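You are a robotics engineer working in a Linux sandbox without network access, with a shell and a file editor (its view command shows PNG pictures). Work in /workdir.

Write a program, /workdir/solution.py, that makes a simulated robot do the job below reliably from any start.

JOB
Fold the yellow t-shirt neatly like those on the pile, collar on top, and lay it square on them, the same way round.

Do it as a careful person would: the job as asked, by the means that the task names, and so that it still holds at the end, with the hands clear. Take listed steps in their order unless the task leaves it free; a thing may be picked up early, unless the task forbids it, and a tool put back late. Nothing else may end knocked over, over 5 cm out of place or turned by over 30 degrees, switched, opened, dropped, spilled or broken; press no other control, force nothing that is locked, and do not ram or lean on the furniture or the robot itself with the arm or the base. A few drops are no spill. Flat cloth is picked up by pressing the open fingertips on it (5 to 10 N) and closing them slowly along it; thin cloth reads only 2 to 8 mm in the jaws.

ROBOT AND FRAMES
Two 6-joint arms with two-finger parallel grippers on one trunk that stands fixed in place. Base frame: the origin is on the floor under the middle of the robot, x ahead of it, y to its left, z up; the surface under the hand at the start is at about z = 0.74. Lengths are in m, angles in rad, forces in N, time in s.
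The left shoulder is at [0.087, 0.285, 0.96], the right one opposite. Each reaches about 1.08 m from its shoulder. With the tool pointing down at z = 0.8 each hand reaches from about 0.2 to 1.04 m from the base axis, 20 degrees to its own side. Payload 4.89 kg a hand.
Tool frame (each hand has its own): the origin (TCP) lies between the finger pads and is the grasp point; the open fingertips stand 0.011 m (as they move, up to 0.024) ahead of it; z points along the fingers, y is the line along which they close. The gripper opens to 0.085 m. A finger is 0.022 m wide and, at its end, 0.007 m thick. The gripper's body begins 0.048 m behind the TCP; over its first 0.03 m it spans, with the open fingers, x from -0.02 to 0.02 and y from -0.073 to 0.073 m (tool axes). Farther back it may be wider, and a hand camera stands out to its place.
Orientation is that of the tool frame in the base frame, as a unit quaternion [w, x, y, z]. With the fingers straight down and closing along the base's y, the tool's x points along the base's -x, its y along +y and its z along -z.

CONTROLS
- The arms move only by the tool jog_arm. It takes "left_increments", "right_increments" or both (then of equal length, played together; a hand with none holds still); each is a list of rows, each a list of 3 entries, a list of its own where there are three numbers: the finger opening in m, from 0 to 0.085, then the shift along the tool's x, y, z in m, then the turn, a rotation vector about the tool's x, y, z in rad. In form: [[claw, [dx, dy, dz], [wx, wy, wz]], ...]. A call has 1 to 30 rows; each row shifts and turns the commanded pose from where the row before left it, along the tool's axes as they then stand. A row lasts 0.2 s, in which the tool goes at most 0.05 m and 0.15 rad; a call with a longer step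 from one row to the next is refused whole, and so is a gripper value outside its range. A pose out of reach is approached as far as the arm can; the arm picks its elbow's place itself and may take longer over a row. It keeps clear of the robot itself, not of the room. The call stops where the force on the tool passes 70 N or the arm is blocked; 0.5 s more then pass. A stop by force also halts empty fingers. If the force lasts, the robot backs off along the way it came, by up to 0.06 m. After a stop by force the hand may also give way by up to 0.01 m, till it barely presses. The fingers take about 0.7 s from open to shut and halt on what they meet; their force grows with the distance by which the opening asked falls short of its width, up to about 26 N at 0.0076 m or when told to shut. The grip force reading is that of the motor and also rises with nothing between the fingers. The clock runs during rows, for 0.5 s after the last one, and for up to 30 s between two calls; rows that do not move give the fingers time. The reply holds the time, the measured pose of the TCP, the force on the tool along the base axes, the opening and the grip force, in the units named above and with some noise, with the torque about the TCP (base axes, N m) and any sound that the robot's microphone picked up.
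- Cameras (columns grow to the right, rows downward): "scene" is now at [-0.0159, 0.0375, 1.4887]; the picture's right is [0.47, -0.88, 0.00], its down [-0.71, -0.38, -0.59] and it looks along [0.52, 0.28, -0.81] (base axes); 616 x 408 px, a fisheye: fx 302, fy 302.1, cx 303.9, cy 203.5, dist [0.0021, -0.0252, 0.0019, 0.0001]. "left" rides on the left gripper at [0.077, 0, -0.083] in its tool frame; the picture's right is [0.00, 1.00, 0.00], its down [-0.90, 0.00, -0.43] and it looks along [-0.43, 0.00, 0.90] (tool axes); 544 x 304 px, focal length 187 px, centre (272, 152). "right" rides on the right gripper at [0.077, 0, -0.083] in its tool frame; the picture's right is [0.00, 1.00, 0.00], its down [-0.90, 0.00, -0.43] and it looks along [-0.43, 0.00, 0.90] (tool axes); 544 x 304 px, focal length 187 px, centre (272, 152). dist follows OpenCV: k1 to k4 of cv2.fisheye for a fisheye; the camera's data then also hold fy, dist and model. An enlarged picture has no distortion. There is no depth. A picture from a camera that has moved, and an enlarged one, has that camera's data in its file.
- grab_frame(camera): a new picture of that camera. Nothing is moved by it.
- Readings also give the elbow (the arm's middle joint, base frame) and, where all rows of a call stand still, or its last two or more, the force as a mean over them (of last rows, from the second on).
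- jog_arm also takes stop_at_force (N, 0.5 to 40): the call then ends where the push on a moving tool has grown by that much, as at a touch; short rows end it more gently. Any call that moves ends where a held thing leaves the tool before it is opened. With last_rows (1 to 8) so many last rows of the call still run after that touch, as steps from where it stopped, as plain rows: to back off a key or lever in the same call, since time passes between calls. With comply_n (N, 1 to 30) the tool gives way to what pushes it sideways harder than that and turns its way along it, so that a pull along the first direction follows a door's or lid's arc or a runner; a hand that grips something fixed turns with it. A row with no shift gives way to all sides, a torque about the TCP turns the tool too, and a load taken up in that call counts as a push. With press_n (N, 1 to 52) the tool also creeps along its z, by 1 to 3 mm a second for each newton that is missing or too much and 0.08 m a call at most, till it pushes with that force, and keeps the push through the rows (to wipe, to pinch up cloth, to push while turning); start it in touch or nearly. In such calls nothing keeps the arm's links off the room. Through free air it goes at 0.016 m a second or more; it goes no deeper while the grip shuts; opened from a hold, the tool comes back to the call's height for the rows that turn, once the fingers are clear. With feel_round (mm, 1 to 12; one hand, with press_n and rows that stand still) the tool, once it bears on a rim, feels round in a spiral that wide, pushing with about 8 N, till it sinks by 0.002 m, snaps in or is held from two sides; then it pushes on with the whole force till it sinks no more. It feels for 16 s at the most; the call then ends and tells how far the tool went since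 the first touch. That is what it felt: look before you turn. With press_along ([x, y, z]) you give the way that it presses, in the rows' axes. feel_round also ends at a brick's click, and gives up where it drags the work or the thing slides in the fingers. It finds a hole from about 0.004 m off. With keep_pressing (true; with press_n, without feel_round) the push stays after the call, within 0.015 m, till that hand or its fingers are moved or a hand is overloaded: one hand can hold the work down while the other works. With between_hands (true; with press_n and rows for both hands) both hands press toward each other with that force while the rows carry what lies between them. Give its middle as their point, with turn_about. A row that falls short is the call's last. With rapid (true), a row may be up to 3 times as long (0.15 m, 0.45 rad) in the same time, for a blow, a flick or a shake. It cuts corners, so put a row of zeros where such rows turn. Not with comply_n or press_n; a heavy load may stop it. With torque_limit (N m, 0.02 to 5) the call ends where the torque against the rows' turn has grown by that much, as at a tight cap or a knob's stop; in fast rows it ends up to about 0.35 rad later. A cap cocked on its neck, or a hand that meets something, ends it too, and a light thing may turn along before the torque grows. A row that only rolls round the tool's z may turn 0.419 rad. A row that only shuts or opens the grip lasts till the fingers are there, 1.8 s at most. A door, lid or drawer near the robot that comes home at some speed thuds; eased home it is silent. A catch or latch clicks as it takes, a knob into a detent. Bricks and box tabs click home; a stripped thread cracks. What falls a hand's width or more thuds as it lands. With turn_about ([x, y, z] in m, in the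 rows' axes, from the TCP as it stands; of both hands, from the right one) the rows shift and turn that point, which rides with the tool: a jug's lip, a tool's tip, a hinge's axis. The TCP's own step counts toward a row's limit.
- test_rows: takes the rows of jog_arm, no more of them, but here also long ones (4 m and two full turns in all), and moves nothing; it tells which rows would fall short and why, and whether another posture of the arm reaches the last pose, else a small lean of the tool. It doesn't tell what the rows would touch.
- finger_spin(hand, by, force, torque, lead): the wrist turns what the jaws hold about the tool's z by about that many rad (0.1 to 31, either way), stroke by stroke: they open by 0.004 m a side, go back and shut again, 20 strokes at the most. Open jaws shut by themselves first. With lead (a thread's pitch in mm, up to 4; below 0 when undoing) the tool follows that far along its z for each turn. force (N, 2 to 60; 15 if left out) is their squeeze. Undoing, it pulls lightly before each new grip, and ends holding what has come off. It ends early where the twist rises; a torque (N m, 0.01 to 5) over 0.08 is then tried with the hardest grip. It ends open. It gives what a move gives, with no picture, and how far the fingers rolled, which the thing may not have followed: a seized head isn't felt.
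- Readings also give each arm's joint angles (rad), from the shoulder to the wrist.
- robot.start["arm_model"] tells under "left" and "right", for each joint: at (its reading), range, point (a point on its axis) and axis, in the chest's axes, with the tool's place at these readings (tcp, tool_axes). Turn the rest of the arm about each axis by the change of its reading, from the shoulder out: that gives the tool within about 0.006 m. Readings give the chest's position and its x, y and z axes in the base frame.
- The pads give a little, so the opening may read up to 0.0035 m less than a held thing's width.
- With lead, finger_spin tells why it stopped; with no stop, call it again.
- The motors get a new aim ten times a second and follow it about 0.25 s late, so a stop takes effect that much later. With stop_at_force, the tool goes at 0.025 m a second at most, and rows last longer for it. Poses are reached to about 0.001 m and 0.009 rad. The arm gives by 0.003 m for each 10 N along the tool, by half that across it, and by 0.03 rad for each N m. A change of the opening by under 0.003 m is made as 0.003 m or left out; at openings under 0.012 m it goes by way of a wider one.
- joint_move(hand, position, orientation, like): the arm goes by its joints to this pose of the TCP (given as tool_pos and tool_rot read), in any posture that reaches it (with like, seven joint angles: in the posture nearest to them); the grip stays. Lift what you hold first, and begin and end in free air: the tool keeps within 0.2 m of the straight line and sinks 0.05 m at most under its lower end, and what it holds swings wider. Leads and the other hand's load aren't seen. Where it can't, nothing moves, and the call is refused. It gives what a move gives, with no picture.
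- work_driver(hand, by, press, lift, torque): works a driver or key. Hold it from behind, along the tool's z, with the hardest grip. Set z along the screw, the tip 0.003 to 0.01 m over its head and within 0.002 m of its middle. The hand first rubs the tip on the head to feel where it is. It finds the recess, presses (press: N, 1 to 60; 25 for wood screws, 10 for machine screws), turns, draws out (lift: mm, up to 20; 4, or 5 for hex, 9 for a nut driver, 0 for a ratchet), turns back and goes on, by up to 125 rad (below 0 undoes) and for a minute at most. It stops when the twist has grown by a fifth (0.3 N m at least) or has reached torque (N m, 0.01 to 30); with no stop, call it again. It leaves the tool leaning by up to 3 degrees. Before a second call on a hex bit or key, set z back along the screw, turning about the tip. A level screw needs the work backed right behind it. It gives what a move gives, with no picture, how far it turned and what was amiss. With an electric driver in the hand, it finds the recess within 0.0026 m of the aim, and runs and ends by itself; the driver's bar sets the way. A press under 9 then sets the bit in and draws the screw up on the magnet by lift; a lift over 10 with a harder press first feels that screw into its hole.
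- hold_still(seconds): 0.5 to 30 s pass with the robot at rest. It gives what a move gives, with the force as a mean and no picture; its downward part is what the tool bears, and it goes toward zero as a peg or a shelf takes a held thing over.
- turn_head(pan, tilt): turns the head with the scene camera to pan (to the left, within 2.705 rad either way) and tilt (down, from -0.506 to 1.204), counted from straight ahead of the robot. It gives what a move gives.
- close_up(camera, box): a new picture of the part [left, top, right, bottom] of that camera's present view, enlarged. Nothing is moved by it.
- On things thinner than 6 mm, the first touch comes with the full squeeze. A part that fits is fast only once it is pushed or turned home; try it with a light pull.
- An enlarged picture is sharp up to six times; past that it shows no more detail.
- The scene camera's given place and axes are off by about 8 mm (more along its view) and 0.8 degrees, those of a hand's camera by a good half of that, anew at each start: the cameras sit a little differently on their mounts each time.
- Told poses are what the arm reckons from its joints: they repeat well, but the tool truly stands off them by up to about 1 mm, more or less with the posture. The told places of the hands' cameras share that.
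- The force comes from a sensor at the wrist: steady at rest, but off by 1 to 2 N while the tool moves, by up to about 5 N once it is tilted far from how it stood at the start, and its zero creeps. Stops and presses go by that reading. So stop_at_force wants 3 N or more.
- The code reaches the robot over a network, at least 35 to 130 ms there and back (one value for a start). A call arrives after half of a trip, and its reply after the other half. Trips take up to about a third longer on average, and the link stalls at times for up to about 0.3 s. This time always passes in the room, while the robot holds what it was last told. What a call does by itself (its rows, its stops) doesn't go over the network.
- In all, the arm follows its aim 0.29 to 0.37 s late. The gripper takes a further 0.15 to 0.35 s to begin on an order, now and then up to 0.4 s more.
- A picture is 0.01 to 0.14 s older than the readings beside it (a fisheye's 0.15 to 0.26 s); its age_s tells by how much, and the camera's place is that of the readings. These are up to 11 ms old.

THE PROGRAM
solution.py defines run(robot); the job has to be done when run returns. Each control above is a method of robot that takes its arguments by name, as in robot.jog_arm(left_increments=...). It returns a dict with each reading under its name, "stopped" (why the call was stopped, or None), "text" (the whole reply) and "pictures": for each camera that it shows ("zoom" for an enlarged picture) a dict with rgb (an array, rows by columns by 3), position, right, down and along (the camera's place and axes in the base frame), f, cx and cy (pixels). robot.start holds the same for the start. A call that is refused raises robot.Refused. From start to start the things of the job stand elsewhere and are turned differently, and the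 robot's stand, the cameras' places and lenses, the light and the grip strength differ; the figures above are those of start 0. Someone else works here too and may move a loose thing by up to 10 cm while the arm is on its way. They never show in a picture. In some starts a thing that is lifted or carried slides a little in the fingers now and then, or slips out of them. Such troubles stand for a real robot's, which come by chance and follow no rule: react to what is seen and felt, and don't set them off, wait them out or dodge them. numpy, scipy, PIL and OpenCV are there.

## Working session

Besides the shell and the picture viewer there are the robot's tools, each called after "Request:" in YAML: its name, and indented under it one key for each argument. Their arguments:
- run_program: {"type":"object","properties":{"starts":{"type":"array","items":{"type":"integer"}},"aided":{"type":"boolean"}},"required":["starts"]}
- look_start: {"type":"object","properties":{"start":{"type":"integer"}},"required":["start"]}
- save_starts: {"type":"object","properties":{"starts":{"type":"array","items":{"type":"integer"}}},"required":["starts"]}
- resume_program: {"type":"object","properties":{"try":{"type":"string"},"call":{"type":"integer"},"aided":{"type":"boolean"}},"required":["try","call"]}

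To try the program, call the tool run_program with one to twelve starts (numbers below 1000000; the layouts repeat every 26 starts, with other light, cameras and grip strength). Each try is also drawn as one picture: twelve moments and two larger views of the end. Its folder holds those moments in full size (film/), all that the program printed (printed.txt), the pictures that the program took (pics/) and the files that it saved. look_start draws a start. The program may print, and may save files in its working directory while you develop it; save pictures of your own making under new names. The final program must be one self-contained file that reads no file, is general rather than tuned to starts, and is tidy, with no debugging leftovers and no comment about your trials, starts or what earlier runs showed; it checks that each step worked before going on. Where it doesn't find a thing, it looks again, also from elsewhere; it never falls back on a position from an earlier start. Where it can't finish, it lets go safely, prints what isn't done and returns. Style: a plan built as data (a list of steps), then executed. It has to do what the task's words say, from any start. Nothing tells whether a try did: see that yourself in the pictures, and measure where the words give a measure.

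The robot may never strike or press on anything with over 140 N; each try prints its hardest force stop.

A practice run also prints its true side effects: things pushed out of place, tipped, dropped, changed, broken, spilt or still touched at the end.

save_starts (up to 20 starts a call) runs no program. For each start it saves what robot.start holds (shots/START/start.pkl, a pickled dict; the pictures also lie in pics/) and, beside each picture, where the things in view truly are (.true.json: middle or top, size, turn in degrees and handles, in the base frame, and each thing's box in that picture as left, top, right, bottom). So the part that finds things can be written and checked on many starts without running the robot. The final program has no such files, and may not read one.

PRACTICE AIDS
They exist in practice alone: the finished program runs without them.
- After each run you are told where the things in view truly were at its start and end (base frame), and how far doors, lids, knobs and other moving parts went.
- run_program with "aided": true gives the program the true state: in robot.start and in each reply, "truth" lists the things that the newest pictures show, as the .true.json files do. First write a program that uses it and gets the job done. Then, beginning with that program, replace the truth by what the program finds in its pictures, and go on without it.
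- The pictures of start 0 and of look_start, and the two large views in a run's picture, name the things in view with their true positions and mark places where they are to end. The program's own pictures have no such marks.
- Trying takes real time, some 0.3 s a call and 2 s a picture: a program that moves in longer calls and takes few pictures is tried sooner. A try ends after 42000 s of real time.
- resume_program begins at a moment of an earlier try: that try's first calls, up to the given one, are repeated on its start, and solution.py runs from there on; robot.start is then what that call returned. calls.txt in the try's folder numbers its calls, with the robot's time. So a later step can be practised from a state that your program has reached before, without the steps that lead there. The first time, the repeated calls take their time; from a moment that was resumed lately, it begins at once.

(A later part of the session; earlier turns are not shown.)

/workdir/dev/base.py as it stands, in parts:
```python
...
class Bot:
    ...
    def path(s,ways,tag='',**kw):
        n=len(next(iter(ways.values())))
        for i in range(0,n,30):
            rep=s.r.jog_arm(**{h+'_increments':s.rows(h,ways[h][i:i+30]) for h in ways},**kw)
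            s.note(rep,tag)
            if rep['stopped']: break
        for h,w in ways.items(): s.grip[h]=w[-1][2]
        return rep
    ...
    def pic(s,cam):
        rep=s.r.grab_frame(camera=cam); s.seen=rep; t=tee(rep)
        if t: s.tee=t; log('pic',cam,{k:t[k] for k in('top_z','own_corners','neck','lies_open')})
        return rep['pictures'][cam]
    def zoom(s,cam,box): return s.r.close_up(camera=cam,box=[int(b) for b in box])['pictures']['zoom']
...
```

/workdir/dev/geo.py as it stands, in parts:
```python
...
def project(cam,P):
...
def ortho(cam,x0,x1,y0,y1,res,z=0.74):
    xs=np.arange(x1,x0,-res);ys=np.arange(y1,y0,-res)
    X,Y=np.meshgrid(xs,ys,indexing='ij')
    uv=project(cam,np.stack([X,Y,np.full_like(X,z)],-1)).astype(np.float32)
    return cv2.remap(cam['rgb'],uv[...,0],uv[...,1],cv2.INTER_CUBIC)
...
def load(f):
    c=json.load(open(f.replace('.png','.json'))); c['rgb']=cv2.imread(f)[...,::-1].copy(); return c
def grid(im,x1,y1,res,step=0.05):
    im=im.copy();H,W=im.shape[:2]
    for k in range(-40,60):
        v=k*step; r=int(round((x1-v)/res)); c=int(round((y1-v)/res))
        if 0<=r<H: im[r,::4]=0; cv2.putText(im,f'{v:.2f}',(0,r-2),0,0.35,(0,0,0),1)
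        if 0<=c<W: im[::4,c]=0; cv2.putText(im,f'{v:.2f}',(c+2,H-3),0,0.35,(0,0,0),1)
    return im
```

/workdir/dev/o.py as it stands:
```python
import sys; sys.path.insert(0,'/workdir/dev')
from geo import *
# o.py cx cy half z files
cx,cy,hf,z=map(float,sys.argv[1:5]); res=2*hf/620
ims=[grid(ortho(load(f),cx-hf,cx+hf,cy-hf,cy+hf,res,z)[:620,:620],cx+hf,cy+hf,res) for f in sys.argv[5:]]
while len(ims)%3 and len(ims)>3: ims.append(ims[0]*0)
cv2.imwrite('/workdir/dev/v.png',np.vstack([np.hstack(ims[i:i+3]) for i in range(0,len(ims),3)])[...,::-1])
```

View /workdir/dev/v.png

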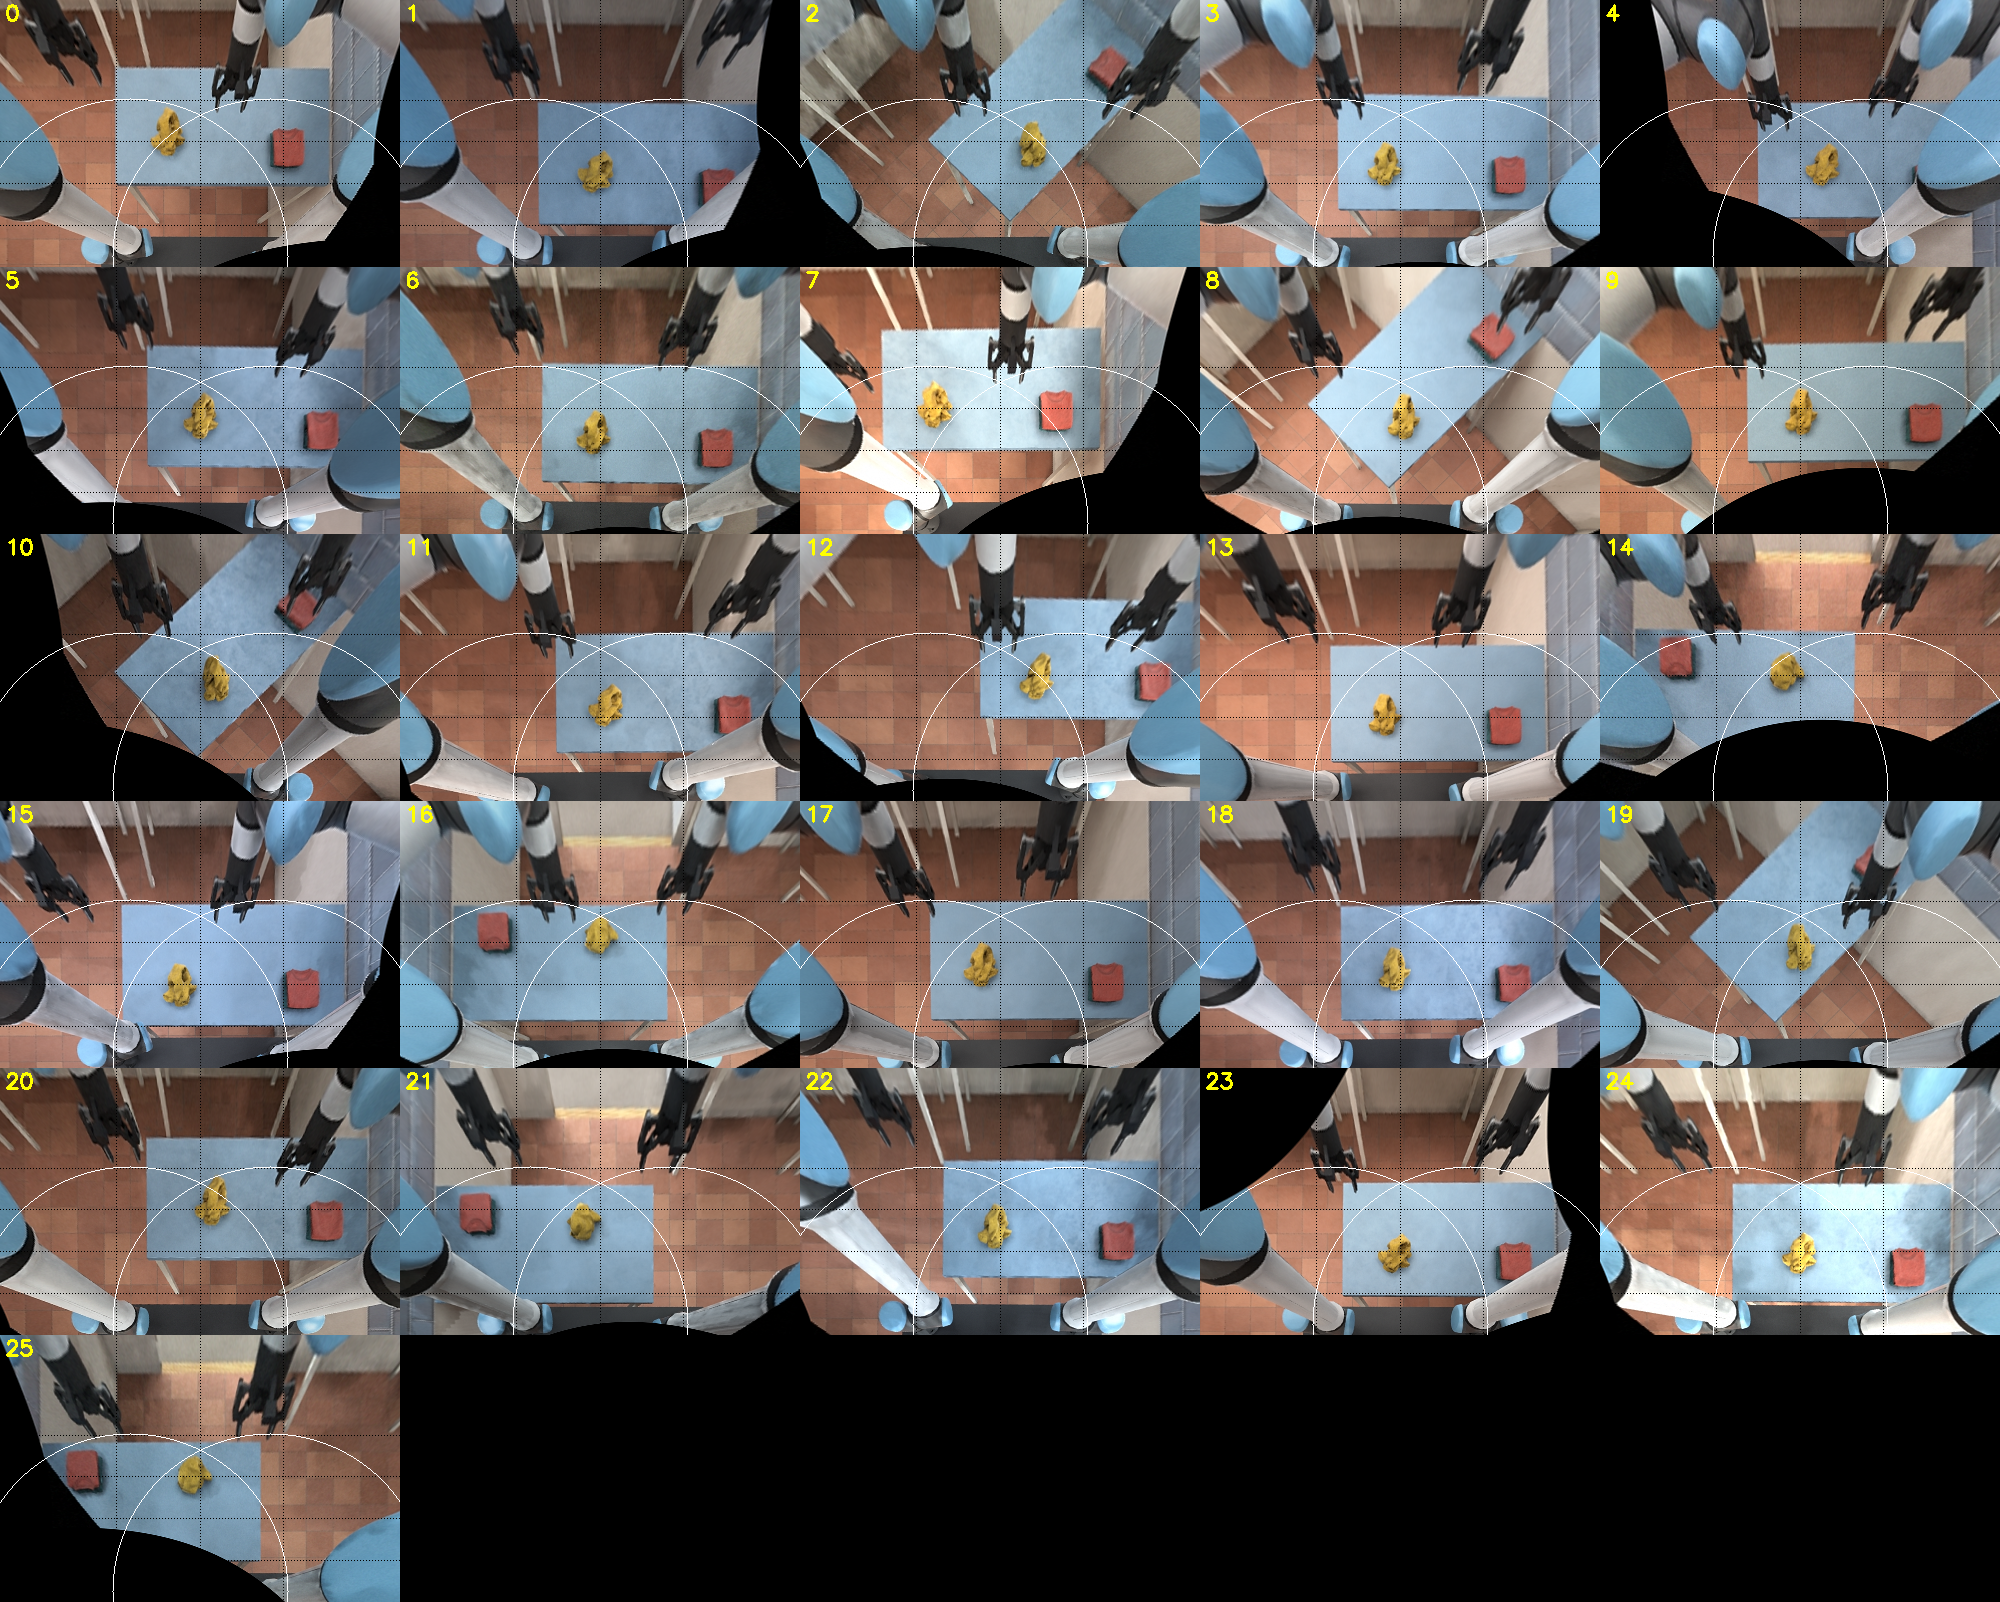

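```bash
mkdir -p /workdir/src && cd /workdir && cat > src/a_motion.py <<'E'
import itertools

import cv2
import numpy as np
from scipy.spatial.transform import Rotation

TABLE_Z = 0.74
UP = np.array([0.0, 0.0, 1.0])
SIDE = {"left": 1, "right": -1}


class Trouble(Exception):
    """A step did not work."""


def unit(v):
    return np.asarray(v, float) / max(np.linalg.norm(v), 1e-9)


def bearing(v):
    return np.arctan2(v[1], v[0])


def along(angle):
    return np.array([np.cos(angle), np.sin(angle)])


def left_of(v):
    return np.array([-v[1], v[0]])


def wrap(angle):
    return (angle + np.pi) % (2 * np.pi) - np.pi


# ---------------------------------------------------------------- the arms
# A pose is [x, y, z, yaw, lean x, lean y, opening]: the place of the fingertips, the turn
# about the vertical, and the horizontal vector (rad) toward which the fingers lean.

FINGERTIP = 0.024
UPPER_ARM, FOREARM, WRIST_OFFSET, WRIST_LINK, HAND_LENGTH = 0.425, 0.392, 0.134, 0.1, 0.266
STRETCH = 0.805
ROLL_LIMIT = 2.95
FINGERS_DOWN = np.diag([-1.0, 1.0, -1.0])


def pose(xy, height, yaw, lean=(0, 0), opening=0.0):
    """Fingertips at xy and this high over the table."""
    return np.array([xy[0], xy[1], TABLE_Z + height, yaw, lean[0], lean[1], opening])


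def jaw_yaw(closing):
    """The yaw at which the fingers close along this direction."""
    return bearing(closing) - np.pi / 2


def swing(lean):
    return Rotation.from_rotvec([lean[1], -lean[0], 0]).as_matrix()


def tool_axes(p):
    c, s = np.cos(p[3]), np.sin(p[3])
    return swing(p[4:6]) @ np.array([[c, -s, 0], [s, c, 0], [0, 0, 1]]) @ FINGERS_DOWN


def arm_base(hand):
    return np.array([0.06, 0.42 * SIDE[hand], 0.96])


class Posture:
    """How an arm stands, elbow up, when its hand is at a pose."""

    def __init__(self, hand, p):
        self.hand, self.p, self.axes = hand, p, tool_axes(p)
        fingers = self.axes[:, 2]
        self.wrist = p[:3] - HAND_LENGTH * fingers
        d = self.wrist - arm_base(hand)
        out = np.sqrt(max(d[0] ** 2 + d[1] ** 2 - WRIST_OFFSET ** 2, 1e-6))
        self.heading = bearing(d) + SIDE[hand] * np.arctan2(WRIST_OFFSET, out)
        self.ahead = np.append(along(self.heading), 0)
        self.across = np.append(left_of(self.ahead), 0)
        self.link = unit(np.cross(fingers, self.across))
        self.span = np.array([out, d[2]]) - WRIST_LINK * np.array([self.link @ self.ahead, self.link[2]])
        self.stretch = np.hypot(*self.span)
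        back = -self.axes[:, 0]
        roll = np.arctan2(np.cross(back, self.link) @ fingers, self.link @ back)
        self.roll = p[3] - self.heading + wrap(roll - p[3] + self.heading)

    def spheres(self):
        """The arm as rows of centre and radius; the last two rows are the fingers."""
        inward = -SIDE[self.hand] * self.across
        d = np.clip(self.stretch, 0.05, UPPER_ARM + FOREARM - 1e-4)
        rise = bearing(self.span) + np.arccos((UPPER_ARM ** 2 + d ** 2 - FOREARM ** 2) / (2 * UPPER_ARM * d))
        base = arm_base(self.hand)
        elbow = base + UPPER_ARM * (np.cos(rise) * self.ahead + np.sin(rise) * UP)
        knuckle = self.wrist - WRIST_LINK * self.link
        x, y, z = self.axes.T
        tip, half = self.p[:3], 0.036 + 0.2 * self.p[6]
        links = [(base + 0.138 * inward, elbow + 0.138 * inward, 0.055, 8),
                 (elbow + 0.02 * inward, elbow + 0.15 * inward, 0.057, 4),
                 (elbow, knuckle - 0.127 * inward, 0.04, 10),
                 (knuckle - 0.147 * inward, knuckle, 0.042, 5),
                 (knuckle, self.wrist + 0.01 * self.link, 0.042, 4),
                 (self.wrist - 0.02 * z, tip - 0.125 * z, 0.042, 6),
                 (tip - 0.12 * z + 0.06 * x, tip - 0.115 * z + 0.085 * x, 0.03, 2),
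                 (tip - 0.08 * z - half * y, tip - 0.08 * z + half * y, 0.02, 4),
                 (tip - 0.02 * z - self.p[6] / 2 * y, tip - 0.02 * z + self.p[6] / 2 * y, 0.013, 2)]
        return np.vstack([np.column_stack([np.linspace(a, b, n), np.full(n, r)]) for a, b, r, n in links])


def within_reach(hand, p):
    """The pose with the least added outward lean that lets the arm reach it."""
    outward = unit(p[:2] - arm_base(hand)[:2])
    if p[2] < TABLE_Z + 0.06 and p[6] > 0.01 and not p[4:6].any():
        edge = along(p[3])  # open fingers near the table lean so that both tips stay level
        outward = edge * np.sign(edge @ outward)
    best, least = p, np.inf
    for extra in np.arange(0, 1.25, 0.04):
        q = p.copy()
        q[4:6] += extra * outward
        stretch = Posture(hand, q).stretch
        if stretch <= STRETCH:
            return q
        if stretch < least:
            best, least = q, stretch
    return best


def gap_between(a, b):
    return (np.linalg.norm(a[:, None, :3] - b[None, :, :3], axis=2) - a[:, None, 3] - b[None, :, 3]).min()


def fill_in(start, tracks, step):
    """Poses at even, short steps through the tracks (hand: poses), the hands keeping time."""
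    rows = {hand: [start[hand]] for hand in tracks}
    for targets in zip(*tracks.values()):
        count = 1
        for hand, q in zip(tracks, targets):
            p = rows[hand][-1]
            turn = Rotation.from_matrix(tool_axes(p).T @ tool_axes(q)).magnitude()
            turn = max(turn, abs(q[3] - p[3]))
            count = max(count, (np.linalg.norm(q[:3] - p[:3]) + FINGERTIP * turn) / step, turn / 0.125)
        for hand, q in zip(tracks, targets):
            between = np.linspace(rows[hand][-1], q, int(np.ceil(count)) + 1)[1:]
            between[:, 6] = q[6]
            rows[hand].extend(between)
    return {hand: poses[1:] for hand, poses in rows.items()}


class Arms:
    """Moves the hands through poses, clear of each other and of the room."""

    def __init__(self, robot):
        self.robot = robot
        self.wall = None
        self.at = {}
        self.take_readings(robot.start)
        for hand in SIDE:
            self.at[hand][6] = min(self.width[hand], 0.085) if self.width[hand] > 0.015 else 0.0

    def take_readings(self, reply):
        self.reply = reply
        self.width = {hand: reply[hand + "_grip_width"] for hand in SIDE}
        for hand in SIDE:
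            w, x, y, z = reply[hand + "_tool_rot"]
            axes = Rotation.from_quat([x, y, z, w]).as_matrix()
            lean = unit(axes[:2, 2]) * np.arccos(np.clip(-axes[2, 2], -1, 1))
            yaw = bearing(-(swing(lean).T @ axes)[:, 0])
            opening = self.at[hand][6] if hand in self.at else 0.0
            p = np.r_[reply[hand + "_tool_pos"] + FINGERTIP * axes[:, 2], yaw, lean, opening]
            p[3] -= 2 * np.pi * np.round(Posture(hand, p).roll / (2 * np.pi))
            self.at[hand] = p

    def move(self, tracks, step=0.045):
        """Play the tracks (hand: poses); raise Trouble where the robot stops short."""
        tracks = {hand: [within_reach(hand, p) for p in poses] for hand, poses in tracks.items()}
        rows = fill_in(self.at, tracks, step)
        for first in range(0, len(next(iter(rows.values()))), 30):
            part = {hand: poses[first:first + 30] for hand, poses in rows.items()}
            orders = {hand + "_increments": self.increments(self.at[hand], poses) for hand, poses in part.items()}
            reply = self.robot.jog_arm(**orders)
            for hand, poses in part.items():
                self.at[hand][6] = poses[-1][6]
            self.take_readings(reply)
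            if reply["stopped"]:
                raise Trouble(f"the move was stopped: {reply['stopped']}")
            for hand, poses in part.items():
                if np.linalg.norm(self.at[hand][:3] - poses[-1][:3]) > 0.015:
                    raise Trouble(f"the {hand} hand fell short")
                if abs(reply[hand + "_wrist_force"][2]) > 3:
                    self.at[hand] = poses[-1].copy()  # in touch the arm gives, but its aim stays

    @staticmethod
    def increments(start, poses):
        rows = []
        for p, q in zip([start] + poses, poses):
            a, b = tool_axes(p), tool_axes(q)
            shift = a.T @ (q[:3] - FINGERTIP * b[:, 2] - p[:3] + FINGERTIP * a[:, 2])
            rows.append([float(q[6]), shift.tolist(), Rotation.from_matrix(a.T @ b).as_rotvec().tolist()])
        return rows

    def fault(self, poses):
        """How far (m, roughly) these poses of both hands are from being safe and reachable."""
        postures = [Posture(hand, p) for hand, p in poses.items()]
        bodies = [posture.spheres() for posture in postures]
        total = max(0, 0.03 - gap_between(*bodies))
        for posture, body in zip(postures, bodies):
            total += max(0, posture.stretch - STRETCH) + 0.1 * max(0, abs(posture.roll) - ROLL_LIMIT)
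            total += max(0, TABLE_Z + 0.003 - (body[:-2, 2] - body[:-2, 3]).min())
            if self.wall is not None:
                point, normal = self.wall
                total += max(0, ((body[12:, :2] - point) @ normal + body[12:, 3]).max())
        return total

    def rest_pose(self, hand):
        return pose([0.36, 0.31 * SIDE[hand]], 0.26, 0.0, opening=self.at[hand][6])

    def assign(self, tracks, hands=None):
        """Choose for each track the hand and the way round that suit it best."""
        choices = []
        for chosen in [hands] if hands else itertools.permutations(SIDE, len(tracks)):
            variants = []
            for hand, track in zip(chosen, tracks):
                reached = np.array([within_reach(hand, p) for p in track])
                rolls = [Posture(hand, p).roll for p in reached]
                turns = (max(rolls) + min(rolls)) / 2 / np.pi
                variants.append([reached - np.eye(7)[3] * np.pi * k for k in (np.floor(turns), np.floor(turns) + 1)])
            for option in itertools.product(*variants):
                option = dict(zip(chosen, option))
                resting = {hand: self.rest_pose(hand) for hand in SIDE}
                fault = max(self.fault({**resting, **dict(zip(option, poses))}) for poses in zip(*option.values()))
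                effort = sum(np.linalg.norm(poses[:, 4:6], axis=1).mean()
                             + 0.1 * abs(Posture(hand, poses[0]).roll)
                             + np.linalg.norm(poses[:, :2] - arm_base(hand)[:2], axis=1).mean()
                             for hand, poses in option.items())
                choices.append((100 * fault + effort, fault, option))
        _, fault, option = min(choices, key=lambda choice: choice[0])
        return option, fault

    def travel(self, goals, staying=()):
        """Go through free air to the goals; a hand without one goes to rest, unless it is staying."""
        rest = {hand: self.rest_pose(hand) for hand in SIDE if hand not in staying}
        goals = {hand: within_reach(hand, p) for hand, p in {**rest, **goals}.items()}
        singly = [[{hand: goals[hand]} for hand in order] for order in itertools.permutations(goals)]
        routes = [[goals]] + singly
        routes += [[{hand: rest[hand]}] + route for hand in rest for route in routes]
        routes += [[{hand: rest[hand]} for hand in order] + route
                   for order in itertools.permutations(rest) for route in [[goals]] + singly]
        best, least = None, np.inf
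        for route in routes:
            now, fault = dict(self.at), 0
            for leg in route:
                rows = fill_in(now, {hand: [p] for hand, p in leg.items()}, 0.045)
                for poses in zip(*rows.values()):
                    now.update(zip(rows, poses))
                    fault = max(fault, self.fault(now))
            if fault < least - 0.002:
                best, least = route, fault
            if least < 0.004:
                break
        if least > 0.025:
            raise Trouble("no clear way for the arms")
        for leg in best:
            leg = {hand: [p] for hand, p in leg.items() if np.abs(p - self.at[hand]).max() > 0.012}
            if leg:
                self.move(leg)
E
cat > /tmp/t.py <<'E'
import sys,pickle,time
exec(open('/workdir/src/a_motion.py').read())
np.set_printoptions(precision=3,suppress=True,linewidth=150)
class R: pass
for i in (3,7,12):
    r=R(); r.start=pickle.load(open(f'/workdir/shots/{i}/start.pkl','rb'))
    a=Arms(r)
    for h in SIDE:
        P=Posture(h,a.at[h]); s=P.spheres()
        print(h,a.at[h],'roll',round(P.roll,3),'head',round(P.heading,3),r.start[h+'_joint angles'][0],r.start[h+'_joint angles'][6],'elbow',s[12,:3],r.start[h+'_elbow'])
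g=lambda l,r_:gap_between(Posture('left',l).spheres(),Posture('right',r_).spheres())
print('blocked',g(pose([.66,-.068],.12,0.03,opening=.03),pose([.499,-.069],.12,0.03,opening=.03)))
print('flap L',g(pose([.728,.168],.0,0.03,opening=.03),pose([.42,.142],.0,0.03,opening=.03)),g(pose([.732,-.039],.12,0.03,opening=.03),pose([.423,-.028],.12,0.03,opening=.03)))
print('flap R same hands',g(pose([.728,-.18],.0,0.03,opening=.03),pose([.42,-.16],.0,0.03,opening=.03)))
print('half',g(pose([.798,.057],.0,-1.57,opening=.035),pose([.786,-.076],.0,1.57,opening=.035)),g(pose([.38,.057],.0,-1.57,opening=.035),pose([.38,-.076],.0,1.57,opening=.035)))
t=time.time()
for k in range(100): a.fault(a.at)
print((time.time()-t)/100)
t=time.time()
for k in range(100): Posture('left',a.at['left'])
print((time.time()-t)/100)
E
python /tmp/t.py; grep -h -B1 -m1 "blocked\|force" runs/008_start*/log.txt | cut -c1-230 | head -30
```

```text
left [ 0.595  0.194  0.985 -0.     0.     0.     0.085] roll 0.166 head -0.166 0.166 0.166 elbow [0.152 0.405 1.375] [0.1502, 0.3979, 1.3751]
right [ 0.568 -0.244  1.085  0.     0.     0.     0.085] roll -0.082 head 0.082 0.082 0.082 elbow [ 0.089 -0.418  1.384] [0.089, -0.4111, 1.3842]
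left [0.541 0.56  0.996 0.    0.    0.    0.085] roll -0.553 head 0.553 -0.553 -0.553 elbow [0.069 0.425 1.385] [0.073, 0.4201, 1.3847]
right [ 0.56  -0.009  1.007  0.     0.002  0.     0.085] roll -0.48 head 0.48 0.48 0.478 elbow [ 0.194 -0.351  1.357] [0.1899, -0.344, 1.3571]
left [ 0.474 -0.009  1.085  0.002  0.     0.     0.085] roll 0.579 head -0.577 0.578 0.578 elbow [0.135 0.371 1.375] [0.132, 0.365, 1.375]
right [ 0.529 -0.436  1.047  0.006  0.    -0.002  0.085] roll 0.328 head -0.322 -0.325 -0.328 elbow [ 0.026 -0.409  1.384] [0.028, -0.402, 1.3829]
blocked -0.004995512479388828
flap L 0.12166466907682677 0.12740666613144083
flap R same hands 0.13331383161199187
half 0.04395173763229094 0.03854808322924264
0.00044339418411254883
5.7168006896972657e-05
[ 1183] side -1 {'left': (0.035, np.float64(0.11328583368897126)), 'right': (np.float64(0.22533799832235446), np.float64(0.013500007077357063))}
[ 1202] t=67.5 above l:[ 0.653 -0.032  0.861] F[0.5, -0.6, -1.1] w0.0305 r:[0.47  0.023 0.812] F[-0.4, -0.8, -0.1] w0.0307 stops so far: 1 stopped in row 1 (left hand): the arm was blocked (arm near the other arm); the commanded p
--
[ 1265] side -1 {'left': (0.035, np.float64(0.13983292780841713)), 'right': (np.float64(0.25617235907004887), np.float64(0.17754699498299678))}
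[ 1267] t=69.8 above l:[ 0.623 -0.055  0.881] F[0.0, -0.3, -0.1] w0.0304 r:[ 0.432 -0.002  0.881] F[-0.3, 0.2, 0.6] w0.03 stops so far: 1 stopped in row 1 (left hand): the arm was blocked (arm near the other arm); the commanded po
--
[ 1244] t=71.0 above l:[ 0.603 -0.158  0.883] F[-0.3, -0.2, -0.4] w0.0405 r:[ 0.451 -0.028  0.884] F[-0.9, 0.7, 0.7] w0.04
[ 1245] t=71.7 close l:[ 0.603 -0.158  0.883] F[-0.3, -0.1, -0.6] w0.0405 r:[ 0.451 -0.028  0.884] F[-0.6, 0.9, 0.7] w0.04 stops so far: 1 stopped in row 1 (left hand): the arm was blocked (arm near the other arm); the commanded p
--
[ 1076] side -1 {'left': (0.035, np.float64(0.12739990930463918)), 'right': (np.float64(0.2570107741078821), np.float64(0.14732666750329493))}
[ 1079] t=68.2 above l:[ 0.713 -0.092  0.882] F[0.1, -0.1, 0.5] w0.0252 r:[ 0.438 -0.045  0.881] F[0.6, -0.7, 0.6] w0.0252 stops so far: 1 stopped in row 2 (left hand): the arm was blocked (arm near the other arm); the commanded p
--
[ 1121] t=67.9 close l:[ 0.649 -0.075  0.876] F[45.2, -11.0, -14.3] w0.04 r:[ 0.523 -0.121  0.864] F[-44.7, 12.8, 15.1] w0.0404
[ 1123] t=68.9 side l:[ 0.64  -0.07   0.875] F[0.1, 0.8, 0.7] w0.0 r:[ 0.542 -0.124  0.86 ] F[1.0, -0.5, 0.3] w0.002 stops so far: 1, the hardest at 131 N stopped in row 2 (right hand): the force on the tool passed its limit at 13
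--
[ 1126] side -1 {'left': (0.035, np.float64(0.14427783186857931)), 'right': (np.float64(0.2880366045045703), np.float64(0.190734841889604))}
[ 1127] t=67.4 above l:[ 0.661 -0.082  0.882] F[0.2, -0.1, -0.1] w0.0304 r:[ 0.429 -0.03   0.88 ] F[0.0, -0.1, -0.1] w0.0301 stops so far: 1 stopped in row 2 (left hand): the arm was blocked (arm near the other arm); the commanded
--
[  960] t=61.4 above l:[ 0.66  -0.068  0.884] F[0.6, 0.1, 0.5] w0.0304 r:[ 0.499 -0.069  0.885] F[-0.2, 0.4, -0.5] w0.0304
[  961] t=62.0 close l:[ 0.66  -0.068  0.884] F[0.8, 0.3, 0.5] w0.0304 r:[ 0.499 -0.069  0.885] F[0.0, 0.4, -0.6] w0.0304 stops so far: 1 stopped in row 1 (left hand): the arm was blocked (arm near the other arm); the commanded po
--
[ 1225] t=75.0 above l:[ 0.633 -0.098  0.881] F[0.1, 0.3, 0.1] w0.0296 r:[ 0.454 -0.009  0.882] F[-0.8, 0.1, 0.6] w0.0296
[ 1226] t=75.6 close l:[ 0.633 -0.098  0.881] F[0.5, 0.0, 0.4] w0.0296 r:[ 0.454 -0.009  0.882] F[-0.7, -0.1, 0.6] w0.0296 stops so far: 1 stopped in row 1 (left hand): the arm was blocked (arm near the other arm); the commanded p
--
[ 1138] t=61.7 close l:[0.688 0.057 0.768] F[-0.3, -1.0, 7.4] w0.0049 r:[0.413 0.07  0.767] F[0.3, -0.7, 2.4] w0.0064
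[ 1173] t=62.9 side l:[0.69  0.074 0.769] F[-1.1, 1.3, 9.0] w0.0043 r:[0.413 0.066 0.769] F[-0.1, -0.4, 0.4] w0.0064 stops so far: 1, the hardest at 90 N stopped in row 4 (left hand): the force on the tool passed its limit at 90 N
```

```bash
cd /workdir; python dev/o.py 0.6 -0.02 0.26 0.746 runs/008_start29/pics/028_zoom.png runs/008_start29/pics/042_zoom.png runs/008_start211/pics/029_zoom.png runs/008_start211/pics/043_zoom.png runs/008_start237/pics/029_zoom.png runs/008_start237/pics/043_zoom.png; grep -h "pic left" runs/008_start29/log.txt runs/008_start211/log.txt runs/008_start237/log.txt | cut -c1-220
```

```text
[  544] pic left {'top_z': 0.778, 'own_corners': [[0.506, -0.167, 0.752], [0.509, 0.124, 0.744], [0.759, 0.186, 0.748], [0.759, -0.225, 0.754]], 'neck': [0.676, 0.02, 0.746], 'lies_open': 0.64}
[  823] pic left {'top_z': 0.771, 'own_corners': [[0.389, -0.171, 0.744], [0.399, 0.133, 0.742], [0.743, 0.123, 0.756], [0.729, -0.162, 0.765]], 'neck': [0.807, -0.009, 0.742], 'lies_open': 0.89}
[  969] pic left {'top_z': 0.772, 'own_corners': [[0.385, -0.156, 0.744], [0.403, 0.003, 0.768], [0.747, -0.022, 0.745], [0.722, -0.157, 0.765]], 'neck': [0.804, -0.006, 0.742], 'lies_open': 0.69}
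[  568] pic left {'top_z': 0.774, 'own_corners': [[0.508, -0.173, 0.747], [0.502, 0.13, 0.742], [0.755, 0.185, 0.745], [0.751, -0.224, 0.759]], 'neck': [0.671, 0.022, 0.748], 'lies_open': 0.64}
[  860] pic left {'top_z': 0.766, 'own_corners': [[0.398, -0.175, 0.744], [0.399, 0.131, 0.751], [0.726, 0.13, 0.762], [0.708, -0.234, 0.743]], 'neck': [0.799, -0.013, 0.742], 'lies_open': 0.89}
[ 1129] pic left {'top_z': 0.781, 'own_corners': [[0.396, -0.158, 0.745], [0.396, -0.01, 0.768], [0.729, -0.024, 0.756], [0.704, -0.233, 0.746]], 'neck': [0.797, -0.003, 0.742], 'lies_open': 0.67}
[  616] pic left {'top_z': 0.774, 'own_corners': [[0.47, -0.112, 0.742], [0.504, 0.179, 0.744], [0.752, 0.191, 0.742], [0.754, -0.232, 0.749]], 'neck': [0.688, 0.015, 0.757], 'lies_open': 0.71}
[  965] pic left {'top_z': 0.771, 'own_corners': [[0.402, -0.17, 0.742], [0.421, 0.115, 0.741], [0.694, 0.128, 0.741], [0.648, -0.211, 0.743]], 'neck': [0.797, -0.033, 0.742], 'lies_open': 0.86}
[ 1139] pic left {'top_z': 0.77, 'own_corners': [[0.396, -0.165, 0.742], [0.422, 0.01, 0.762], [0.682, -0.016, 0.765], [0.648, -0.211, 0.744]], 'neck': [0.797, -0.033, 0.742], 'lies_open': 0.64}
```

View /workdir/dev/v.png

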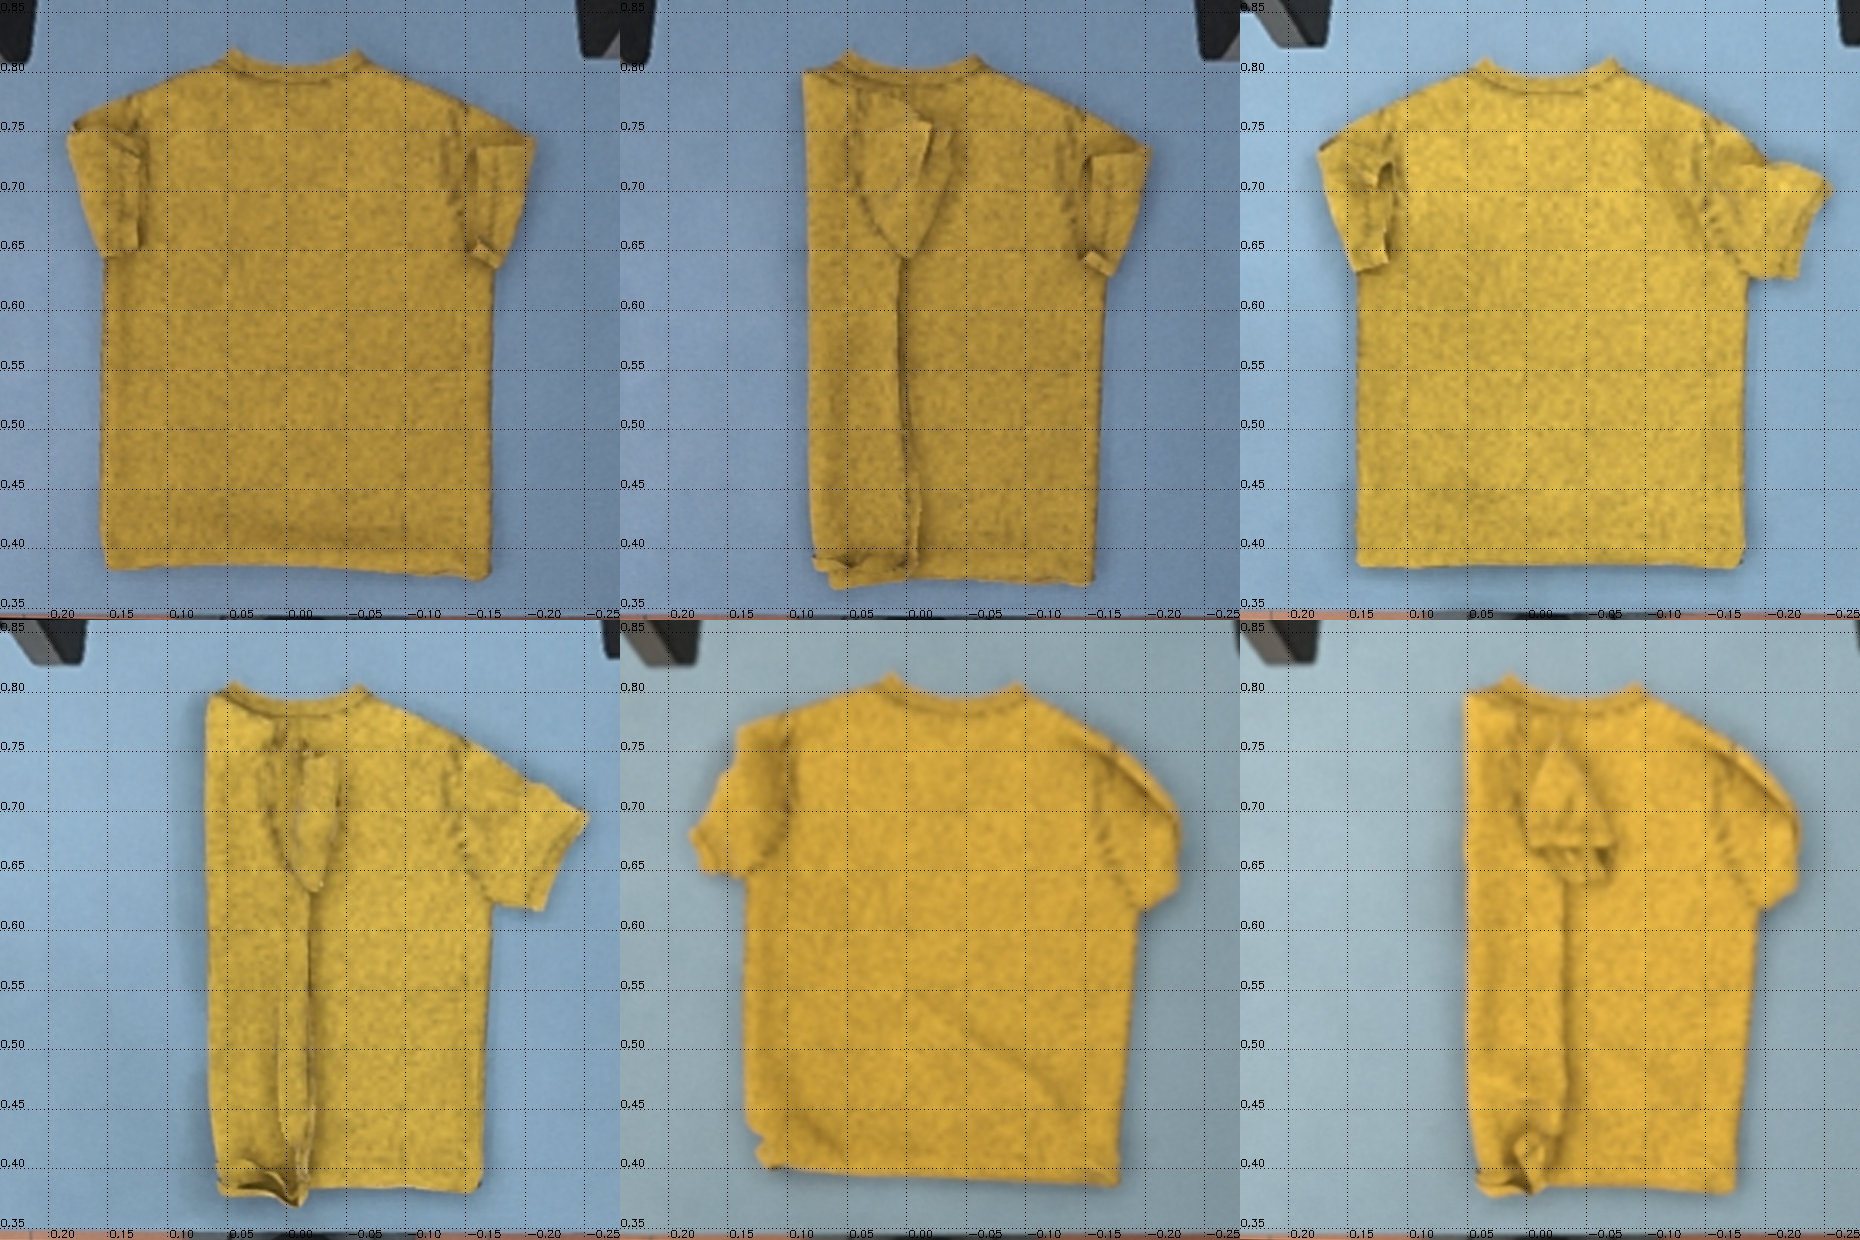

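```bash
cd /workdir && cat > dev/x.py <<'E'
"""dev helpers on top of src/"""
import time,os,re,glob,sys
sys.path.insert(0,'/workdir/dev')
exec(open('/workdir/src/a_motion.py').read())
from geo import project,ortho,grid
np.set_printoptions(precision=3,suppress=True,linewidth=170)
T0=time.time()
def log(*a):
    with open('log.txt','a') as f: print(f'[{time.time()-T0:5.0f}]',*a,file=f)
def START(): return int(re.search(r'start(\d+)',os.getcwd()).group(1))
class Spy:
    def __init__(s,r): s.r=r; s.start=r.start; s.Refused=r.Refused; s.tee=None; s.truth={}; s.see(r.start)
    def see(s,rep):
        for t in rep.get('truth') or []:
            s.truth[t['name']]=t
            if 'yellow' in t['name']: s.tee=t
    def __getattr__(s,n):
        f=getattr(s.r,n)
        def g(**k):
            rep=f(**k); s.see(rep)
            if n in('jog_arm','hold_still'):
                log(f"t={rep.get('time_s')}",*[f"{h[0]}:{np.array(rep.get(h+'_tool_pos'))} F{rep.get(h+'_wrist_force')} w{rep.get(h+'_grip_width')}" for h in SIDE],rep['stopped'] or '')
            elif n=='grab_frame' and s.tee and rep.get('truth'): log('  truth',{k:s.tee.get(k) for k in('top_z','own_corners','neck','lies_open')})
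            return rep
        return g
NS=[0]
def save(name,rgb):
    NS[0]+=1; cv2.imwrite(f'v{NS[0]:02d}_{name}.png',np.ascontiguousarray(rgb[...,::-1]))
def shot(robot,name,P,half=0.22,cam='scene'):
    p=robot.grab_frame(camera=cam)['pictures'][cam]; u=project(p,P); H,W=p['rgb'].shape[:2]
    k=half*p['f']/np.linalg.norm(np.array(P)-p['position'])
    box=[max(0,u[0]-k),max(0,u[1]-k),min(W,u[0]+k),min(H,u[1]+k)]
    if box[2]-box[0]<10 or box[3]-box[1]<10: save(name,p['rgb']); return p
    z=robot.close_up(camera=cam,box=[int(b) for b in box])['pictures']['zoom']; save(name,z['rgb']); return z
def outline(cam,c,half=0.33,res=0.002,z=0.746):
    rgb=ortho(cam,c[0]-half,c[0]+half,c[1]-half,c[1]+half,res,z)
    f=cv2.GaussianBlur(rgb.astype(np.float32),(0,0),1); r,g,bl=f[...,0],f[...,1],f[...,2]
    m=((g-bl)>0.28*g)&(g>0.62*r)&(g>40)
    m=cv2.morphologyEx(m.astype(np.uint8),cv2.MORPH_OPEN,np.ones((3,3)))
    cs,_=cv2.findContours(m,cv2.RETR_EXTERNAL,cv2.CHAIN_APPROX_NONE)
    k=max(cs,key=cv2.contourArea)[:,0]
    return np.stack([c[0]+half-k[:,1]*res,c[1]+half-k[:,0]*res],1)
def top(robot,arms,name,c,h='left',height=0.40,z=0.746,half=0.28):
    arms.travel({h:pose([c[0]+0.01,c[1]],height,0,(-0.25,0),0.085)})
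    robot.grab_frame(camera=h); w=160
    cam=robot.close_up(camera=h,box=[272-w,0,272+w,240])['pictures']['zoom']
    res=half/250
    save(name,grid(ortho(cam,c[0]-half,c[0]+half,c[1]-half,c[1]+half,res,z),c[0]+half,c[1]+half,res))
    return outline(cam,c,z=z)
def act(arms,tracks,cuts=(),hook=None,hands=None,step=0.045):
    opt,fault=arms.assign(tracks,hands); log('assign',{h:p[0] for h,p in opt.items()},'fault',round(fault,3))
    arms.travel({h:p[0] for h,p in opt.items()})
    b=[1]+list(cuts)+[len(tracks[0])]
    for i,j in zip(b,b[1:]):
        arms.move({h:list(p[i:j]) for h,p in opt.items()},step)
        if hook and j<len(tracks[0]): hook(j,opt)
    return opt
E
cat > dev/vs.py <<'E'
import sys,cv2,numpy as np,glob
# vs.py height cols pattern run...   (one or more rows for each run; cols=0: one row per run)
H=int(sys.argv[1]);cols=int(sys.argv[2]);pat=sys.argv[3];rows=[];allims=[]
for r in sys.argv[4:]:
    ims=[]
    for f in sorted(sum([glob.glob(f'{r}/{p}.png') for p in pat.split(',')],[])):
        a=cv2.imread(f);s=H/a.shape[0]
        if a.shape[1]==544 and a.shape[0]==304: a=a[:,90:-90]
        a=cv2.resize(a,(int(a.shape[1]*s),H),interpolation=cv2.INTER_AREA if s<1 else cv2.INTER_CUBIC)
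        t=f.replace('runs/','').replace('/pics','').replace('.png','').replace('start','s')
        cv2.putText(a,t,(4,14),0,0.45,(0,0,0),3);cv2.putText(a,t,(4,14),0,0.45,(255,255,255),1);ims.append(a)
    if cols: allims+=ims
    elif ims: rows.append(np.hstack(ims))
if cols: rows=[np.hstack(allims[i:i+cols]) for i in range(0,len(allims),cols)]
W=max(r.shape[1] for r in rows)
g=np.vstack([np.pad(r,((0,0),(0,W-r.shape[1]),(0,0))) for r in rows])
cv2.imwrite('/workdir/dev/v.png',g);print(g.shape)
E
cat > solution.py <<'E'
exec(open('/workdir/dev/x.py').read())
def fold_track(p,toward,reach,op,end_h=0.014,tilt=0.0,rise=0.7):
    """pinch at p, carry over a line `reach` away in direction toward"""
    y=jaw_yaw(toward)
    t=[pose(p,0.10,y,opening=op),pose(p,0.015,y,opening=op),pose(p,0.001,y,opening=op),pose(p,0.001,y)]
    for f in(0.2,0.4,0.6,0.8,1):
        t.append(pose(p+toward*reach*(1-np.cos(f*np.pi)),0.003+end_h*f+rise*reach*np.sin(f*np.pi),y,-toward*tilt*f))
    e=p+2*reach*toward
    t+=[pose(e,end_h+0.003,y,-toward*tilt,0.02),pose(e+0.025*toward,end_h+0.018,y,-toward*tilt,0.02),pose(e+0.025*toward,0.12,y,opening=0.02)]
    return t
def run(robot):
    robot=Spy(robot); arms=Arms(robot)
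    c=np.array([0.6,-0.02])
    O=top(robot,arms,'one',c)
    k=(O[:,0]>0.42)&(O[:,0]<0.77)&(O[:,1]>0.03); a=np.polyfit(O[k,0],O[k,1],1)
    u=unit([1,a[0]]); v=left_of(u); o=np.array([0.38,np.polyval(a,0.38)])-0.09*v
    U,W=(O-o)@u,(O-o)@v
    edge=lambda uu:np.max(-W[abs(U-uu)<0.006])
    F=0.088
    act(arms,[fold_track(o+uu*u-(edge(uu)-0.012)*v,v,edge(uu)-0.012-F,0.03) for uu in(0.03,0.335)])
    O=top(robot,arms,'two',c,z=0.75)
    U,W=(O-o)@u,(O-o)@v; L=U.max(); u0=np.median(U[(abs(W)<0.06)&(U<0.1)]); log('L',L,u0,W.min(),W.max())
    mid=(np.median(W[(W>0.05)&(U>0.3)&(U<0.38)])+np.median(W[(W<-0.05)&(U>0.3)&(U<0.38)]))/2
    tr=[]
    for s in(1,-1):
        l=mid+s*0.068; ua=np.max(U[abs(W-l)<0.006])-0.016; ue=u0+(L-ua)-0.003
        P=lambda a:o+a*u+l*v; y=jaw_yaw(u); r=(ua-ue)/2
        tr.append([pose(P(ua),0.1,y,opening=0.04),pose(P(ua),0.02,y,opening=0.04),pose(P(ua),0.002,y,opening=0.04),pose(P(ua),0.002,y),
          pose(P(ua-0.02),0.05,y),pose(P(ua-0.75*r),0.85*r,y),pose(P(ua-1.15*r),0.9*r,y,0.2*u),pose(P(ue+0.04),0.085,y,0.6*u),pose(P(ue),0.028,y,0.8*u),
          pose(P(ue),0.028,y,0.8*u,0.025),pose(P(ue-0.035),0.035,y,0.8*u,0.025),pose(P(ue-0.035),0.13,y,opening=0.025)])
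    act(arms,tr,[7],lambda j,opt:shot(robot,'halfway',[0.55,0,0.8]))
    O=top(robot,arms,'half',[0.52,-0.02],z=0.755,half=0.2)
    U,W=(O-o)@u,(O-o)@v
    K=o+u*np.median(U[(U>U.max()-0.03)&(W>0)&(W<0.06)])+v*np.median(W[(W>0.05)&(U>U.max()-0.1)&(U<U.max()-0.02)])
    d=unit(0.11*u+0.09*v); g=K-0.028*d; log('K',K,g)
    pc=np.array([0.545,-0.665]); pu=along(np.radians(1)); pv=left_of(pu)
    de=-unit(0.11*pu+0.09*pv); ge=pc-0.11*pu-0.09*pv-0.028*de
    ell=0.18
    A0,A1=g-ell*d,ge-ell*de
    s=np.linspace(0,1,200)[:,None]; B=[A0,A0+0.50*d,A1-0.42*de,A1]
    A=(1-s)**3*B[0]+3*s*(1-s)**2*B[1]+3*s*s*(1-s)*B[2]+s**3*B[3]
    Tn=np.gradient(A,axis=0); Tn/=np.linalg.norm(Tn,axis=1)[:,None]; G=A+ell*Tn
    hd=np.unwrap(np.arctan2(Tn[:,1],Tn[:,0])); S=np.r_[0,np.cumsum(np.linalg.norm(np.diff(G,axis=0),axis=1))]
    a=0.9; op=0.045; h=0.001+(op/2+0.007)*np.sin(a)-0.002*np.cos(a); y=hd[0]-np.pi/2
    t=[pose(g+0.05*d,0.12,y,-a*d,op),pose(g+0.05*d,h,y,-a*d,op),pose(g+0.025*d,h,y,-a*d,op),pose(g,h,y,-a*d,op),pose(g,h,y,-a*d)]
    cuts=[4,5]; marks=[0.45,0.27,0.15]
    for left in np.linspace(S[-1],0,int(S[-1]/0.04))[1:]:
        i=min(199,np.searchsorted(S,S[-1]-left))
        t.append(pose(G[i],np.interp(left,[0,0.06,0.30,0.40],[0.058,0.08,0.08,0.025]),hd[i]-np.pi/2,-a*Tn[i]))
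        if marks and left<marks[0]: marks.pop(0); cuts.append(len(t))
    cuts.append(len(t)); y=hd[-1]-np.pi/2
    t+=[pose(ge,0.062,y,-a*de,0.03),pose(ge+0.045*de,0.062,y,-a*de,0.03),pose(ge+0.045*de,0.16,y,opening=0.03)]
    log(np.array(t))
    def hook(j,opt):
        p=arms.at['right']
        if j==cuts[2]: robot.turn_head(pan=-0.45,tilt=0.8)
        save(f'drag{j}',robot.grab_frame(camera='right')['pictures']['right']['rgb'])
        if j>5: shot(robot,f'drag{j}s',p[:3]+0.1*np.append(unit(p[4:6]),0))
    act(arms,[t],cuts,hook,('right',))
    top(robot,arms,'pile',pc,'right',z=0.79,half=0.2)
E
```

```text
(no output)
```

Request:
resume_program:
  try: "008_start29"
  call: 27
  aided: true

```text
start 29: the program ran to its end; ended at 117 s after 43 calls; force stops 0; side effects: none; picture: runs/009_start29/film.png
truly, at the start (base frame, m): yellow t-shirt middle [0.593, 0.069, 0.774], its own corners (two of the hem, then the upper outer ends) [[0.576, 0.036, 0.741], [0.576, 0.096, 0.741], [0.546, 0.158, 0.741], [0.644, 0.026, 0.741]], the middle of its top edge [0.589, 0.1, 0.803], 17% lying open
truly, at the end (base frame, m): yellow t-shirt middle [0.534, -0.66, 0.795], its own corners (two of the hem, then the upper outer ends) [[0.631, -0.628, 0.796], [0.616, -0.664, 0.795], [0.59, -0.649, 0.805], [0.513, -0.588, 0.801]], the middle of its top edge [0.645, -0.661, 0.787], 25% lying open; folded red t-shirt middle [0.544, -0.665, 0.771], turned -89.0 degrees; folded teal t-shirt middle [0.555, -0.661, 0.75], turned -91.0 degrees
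```

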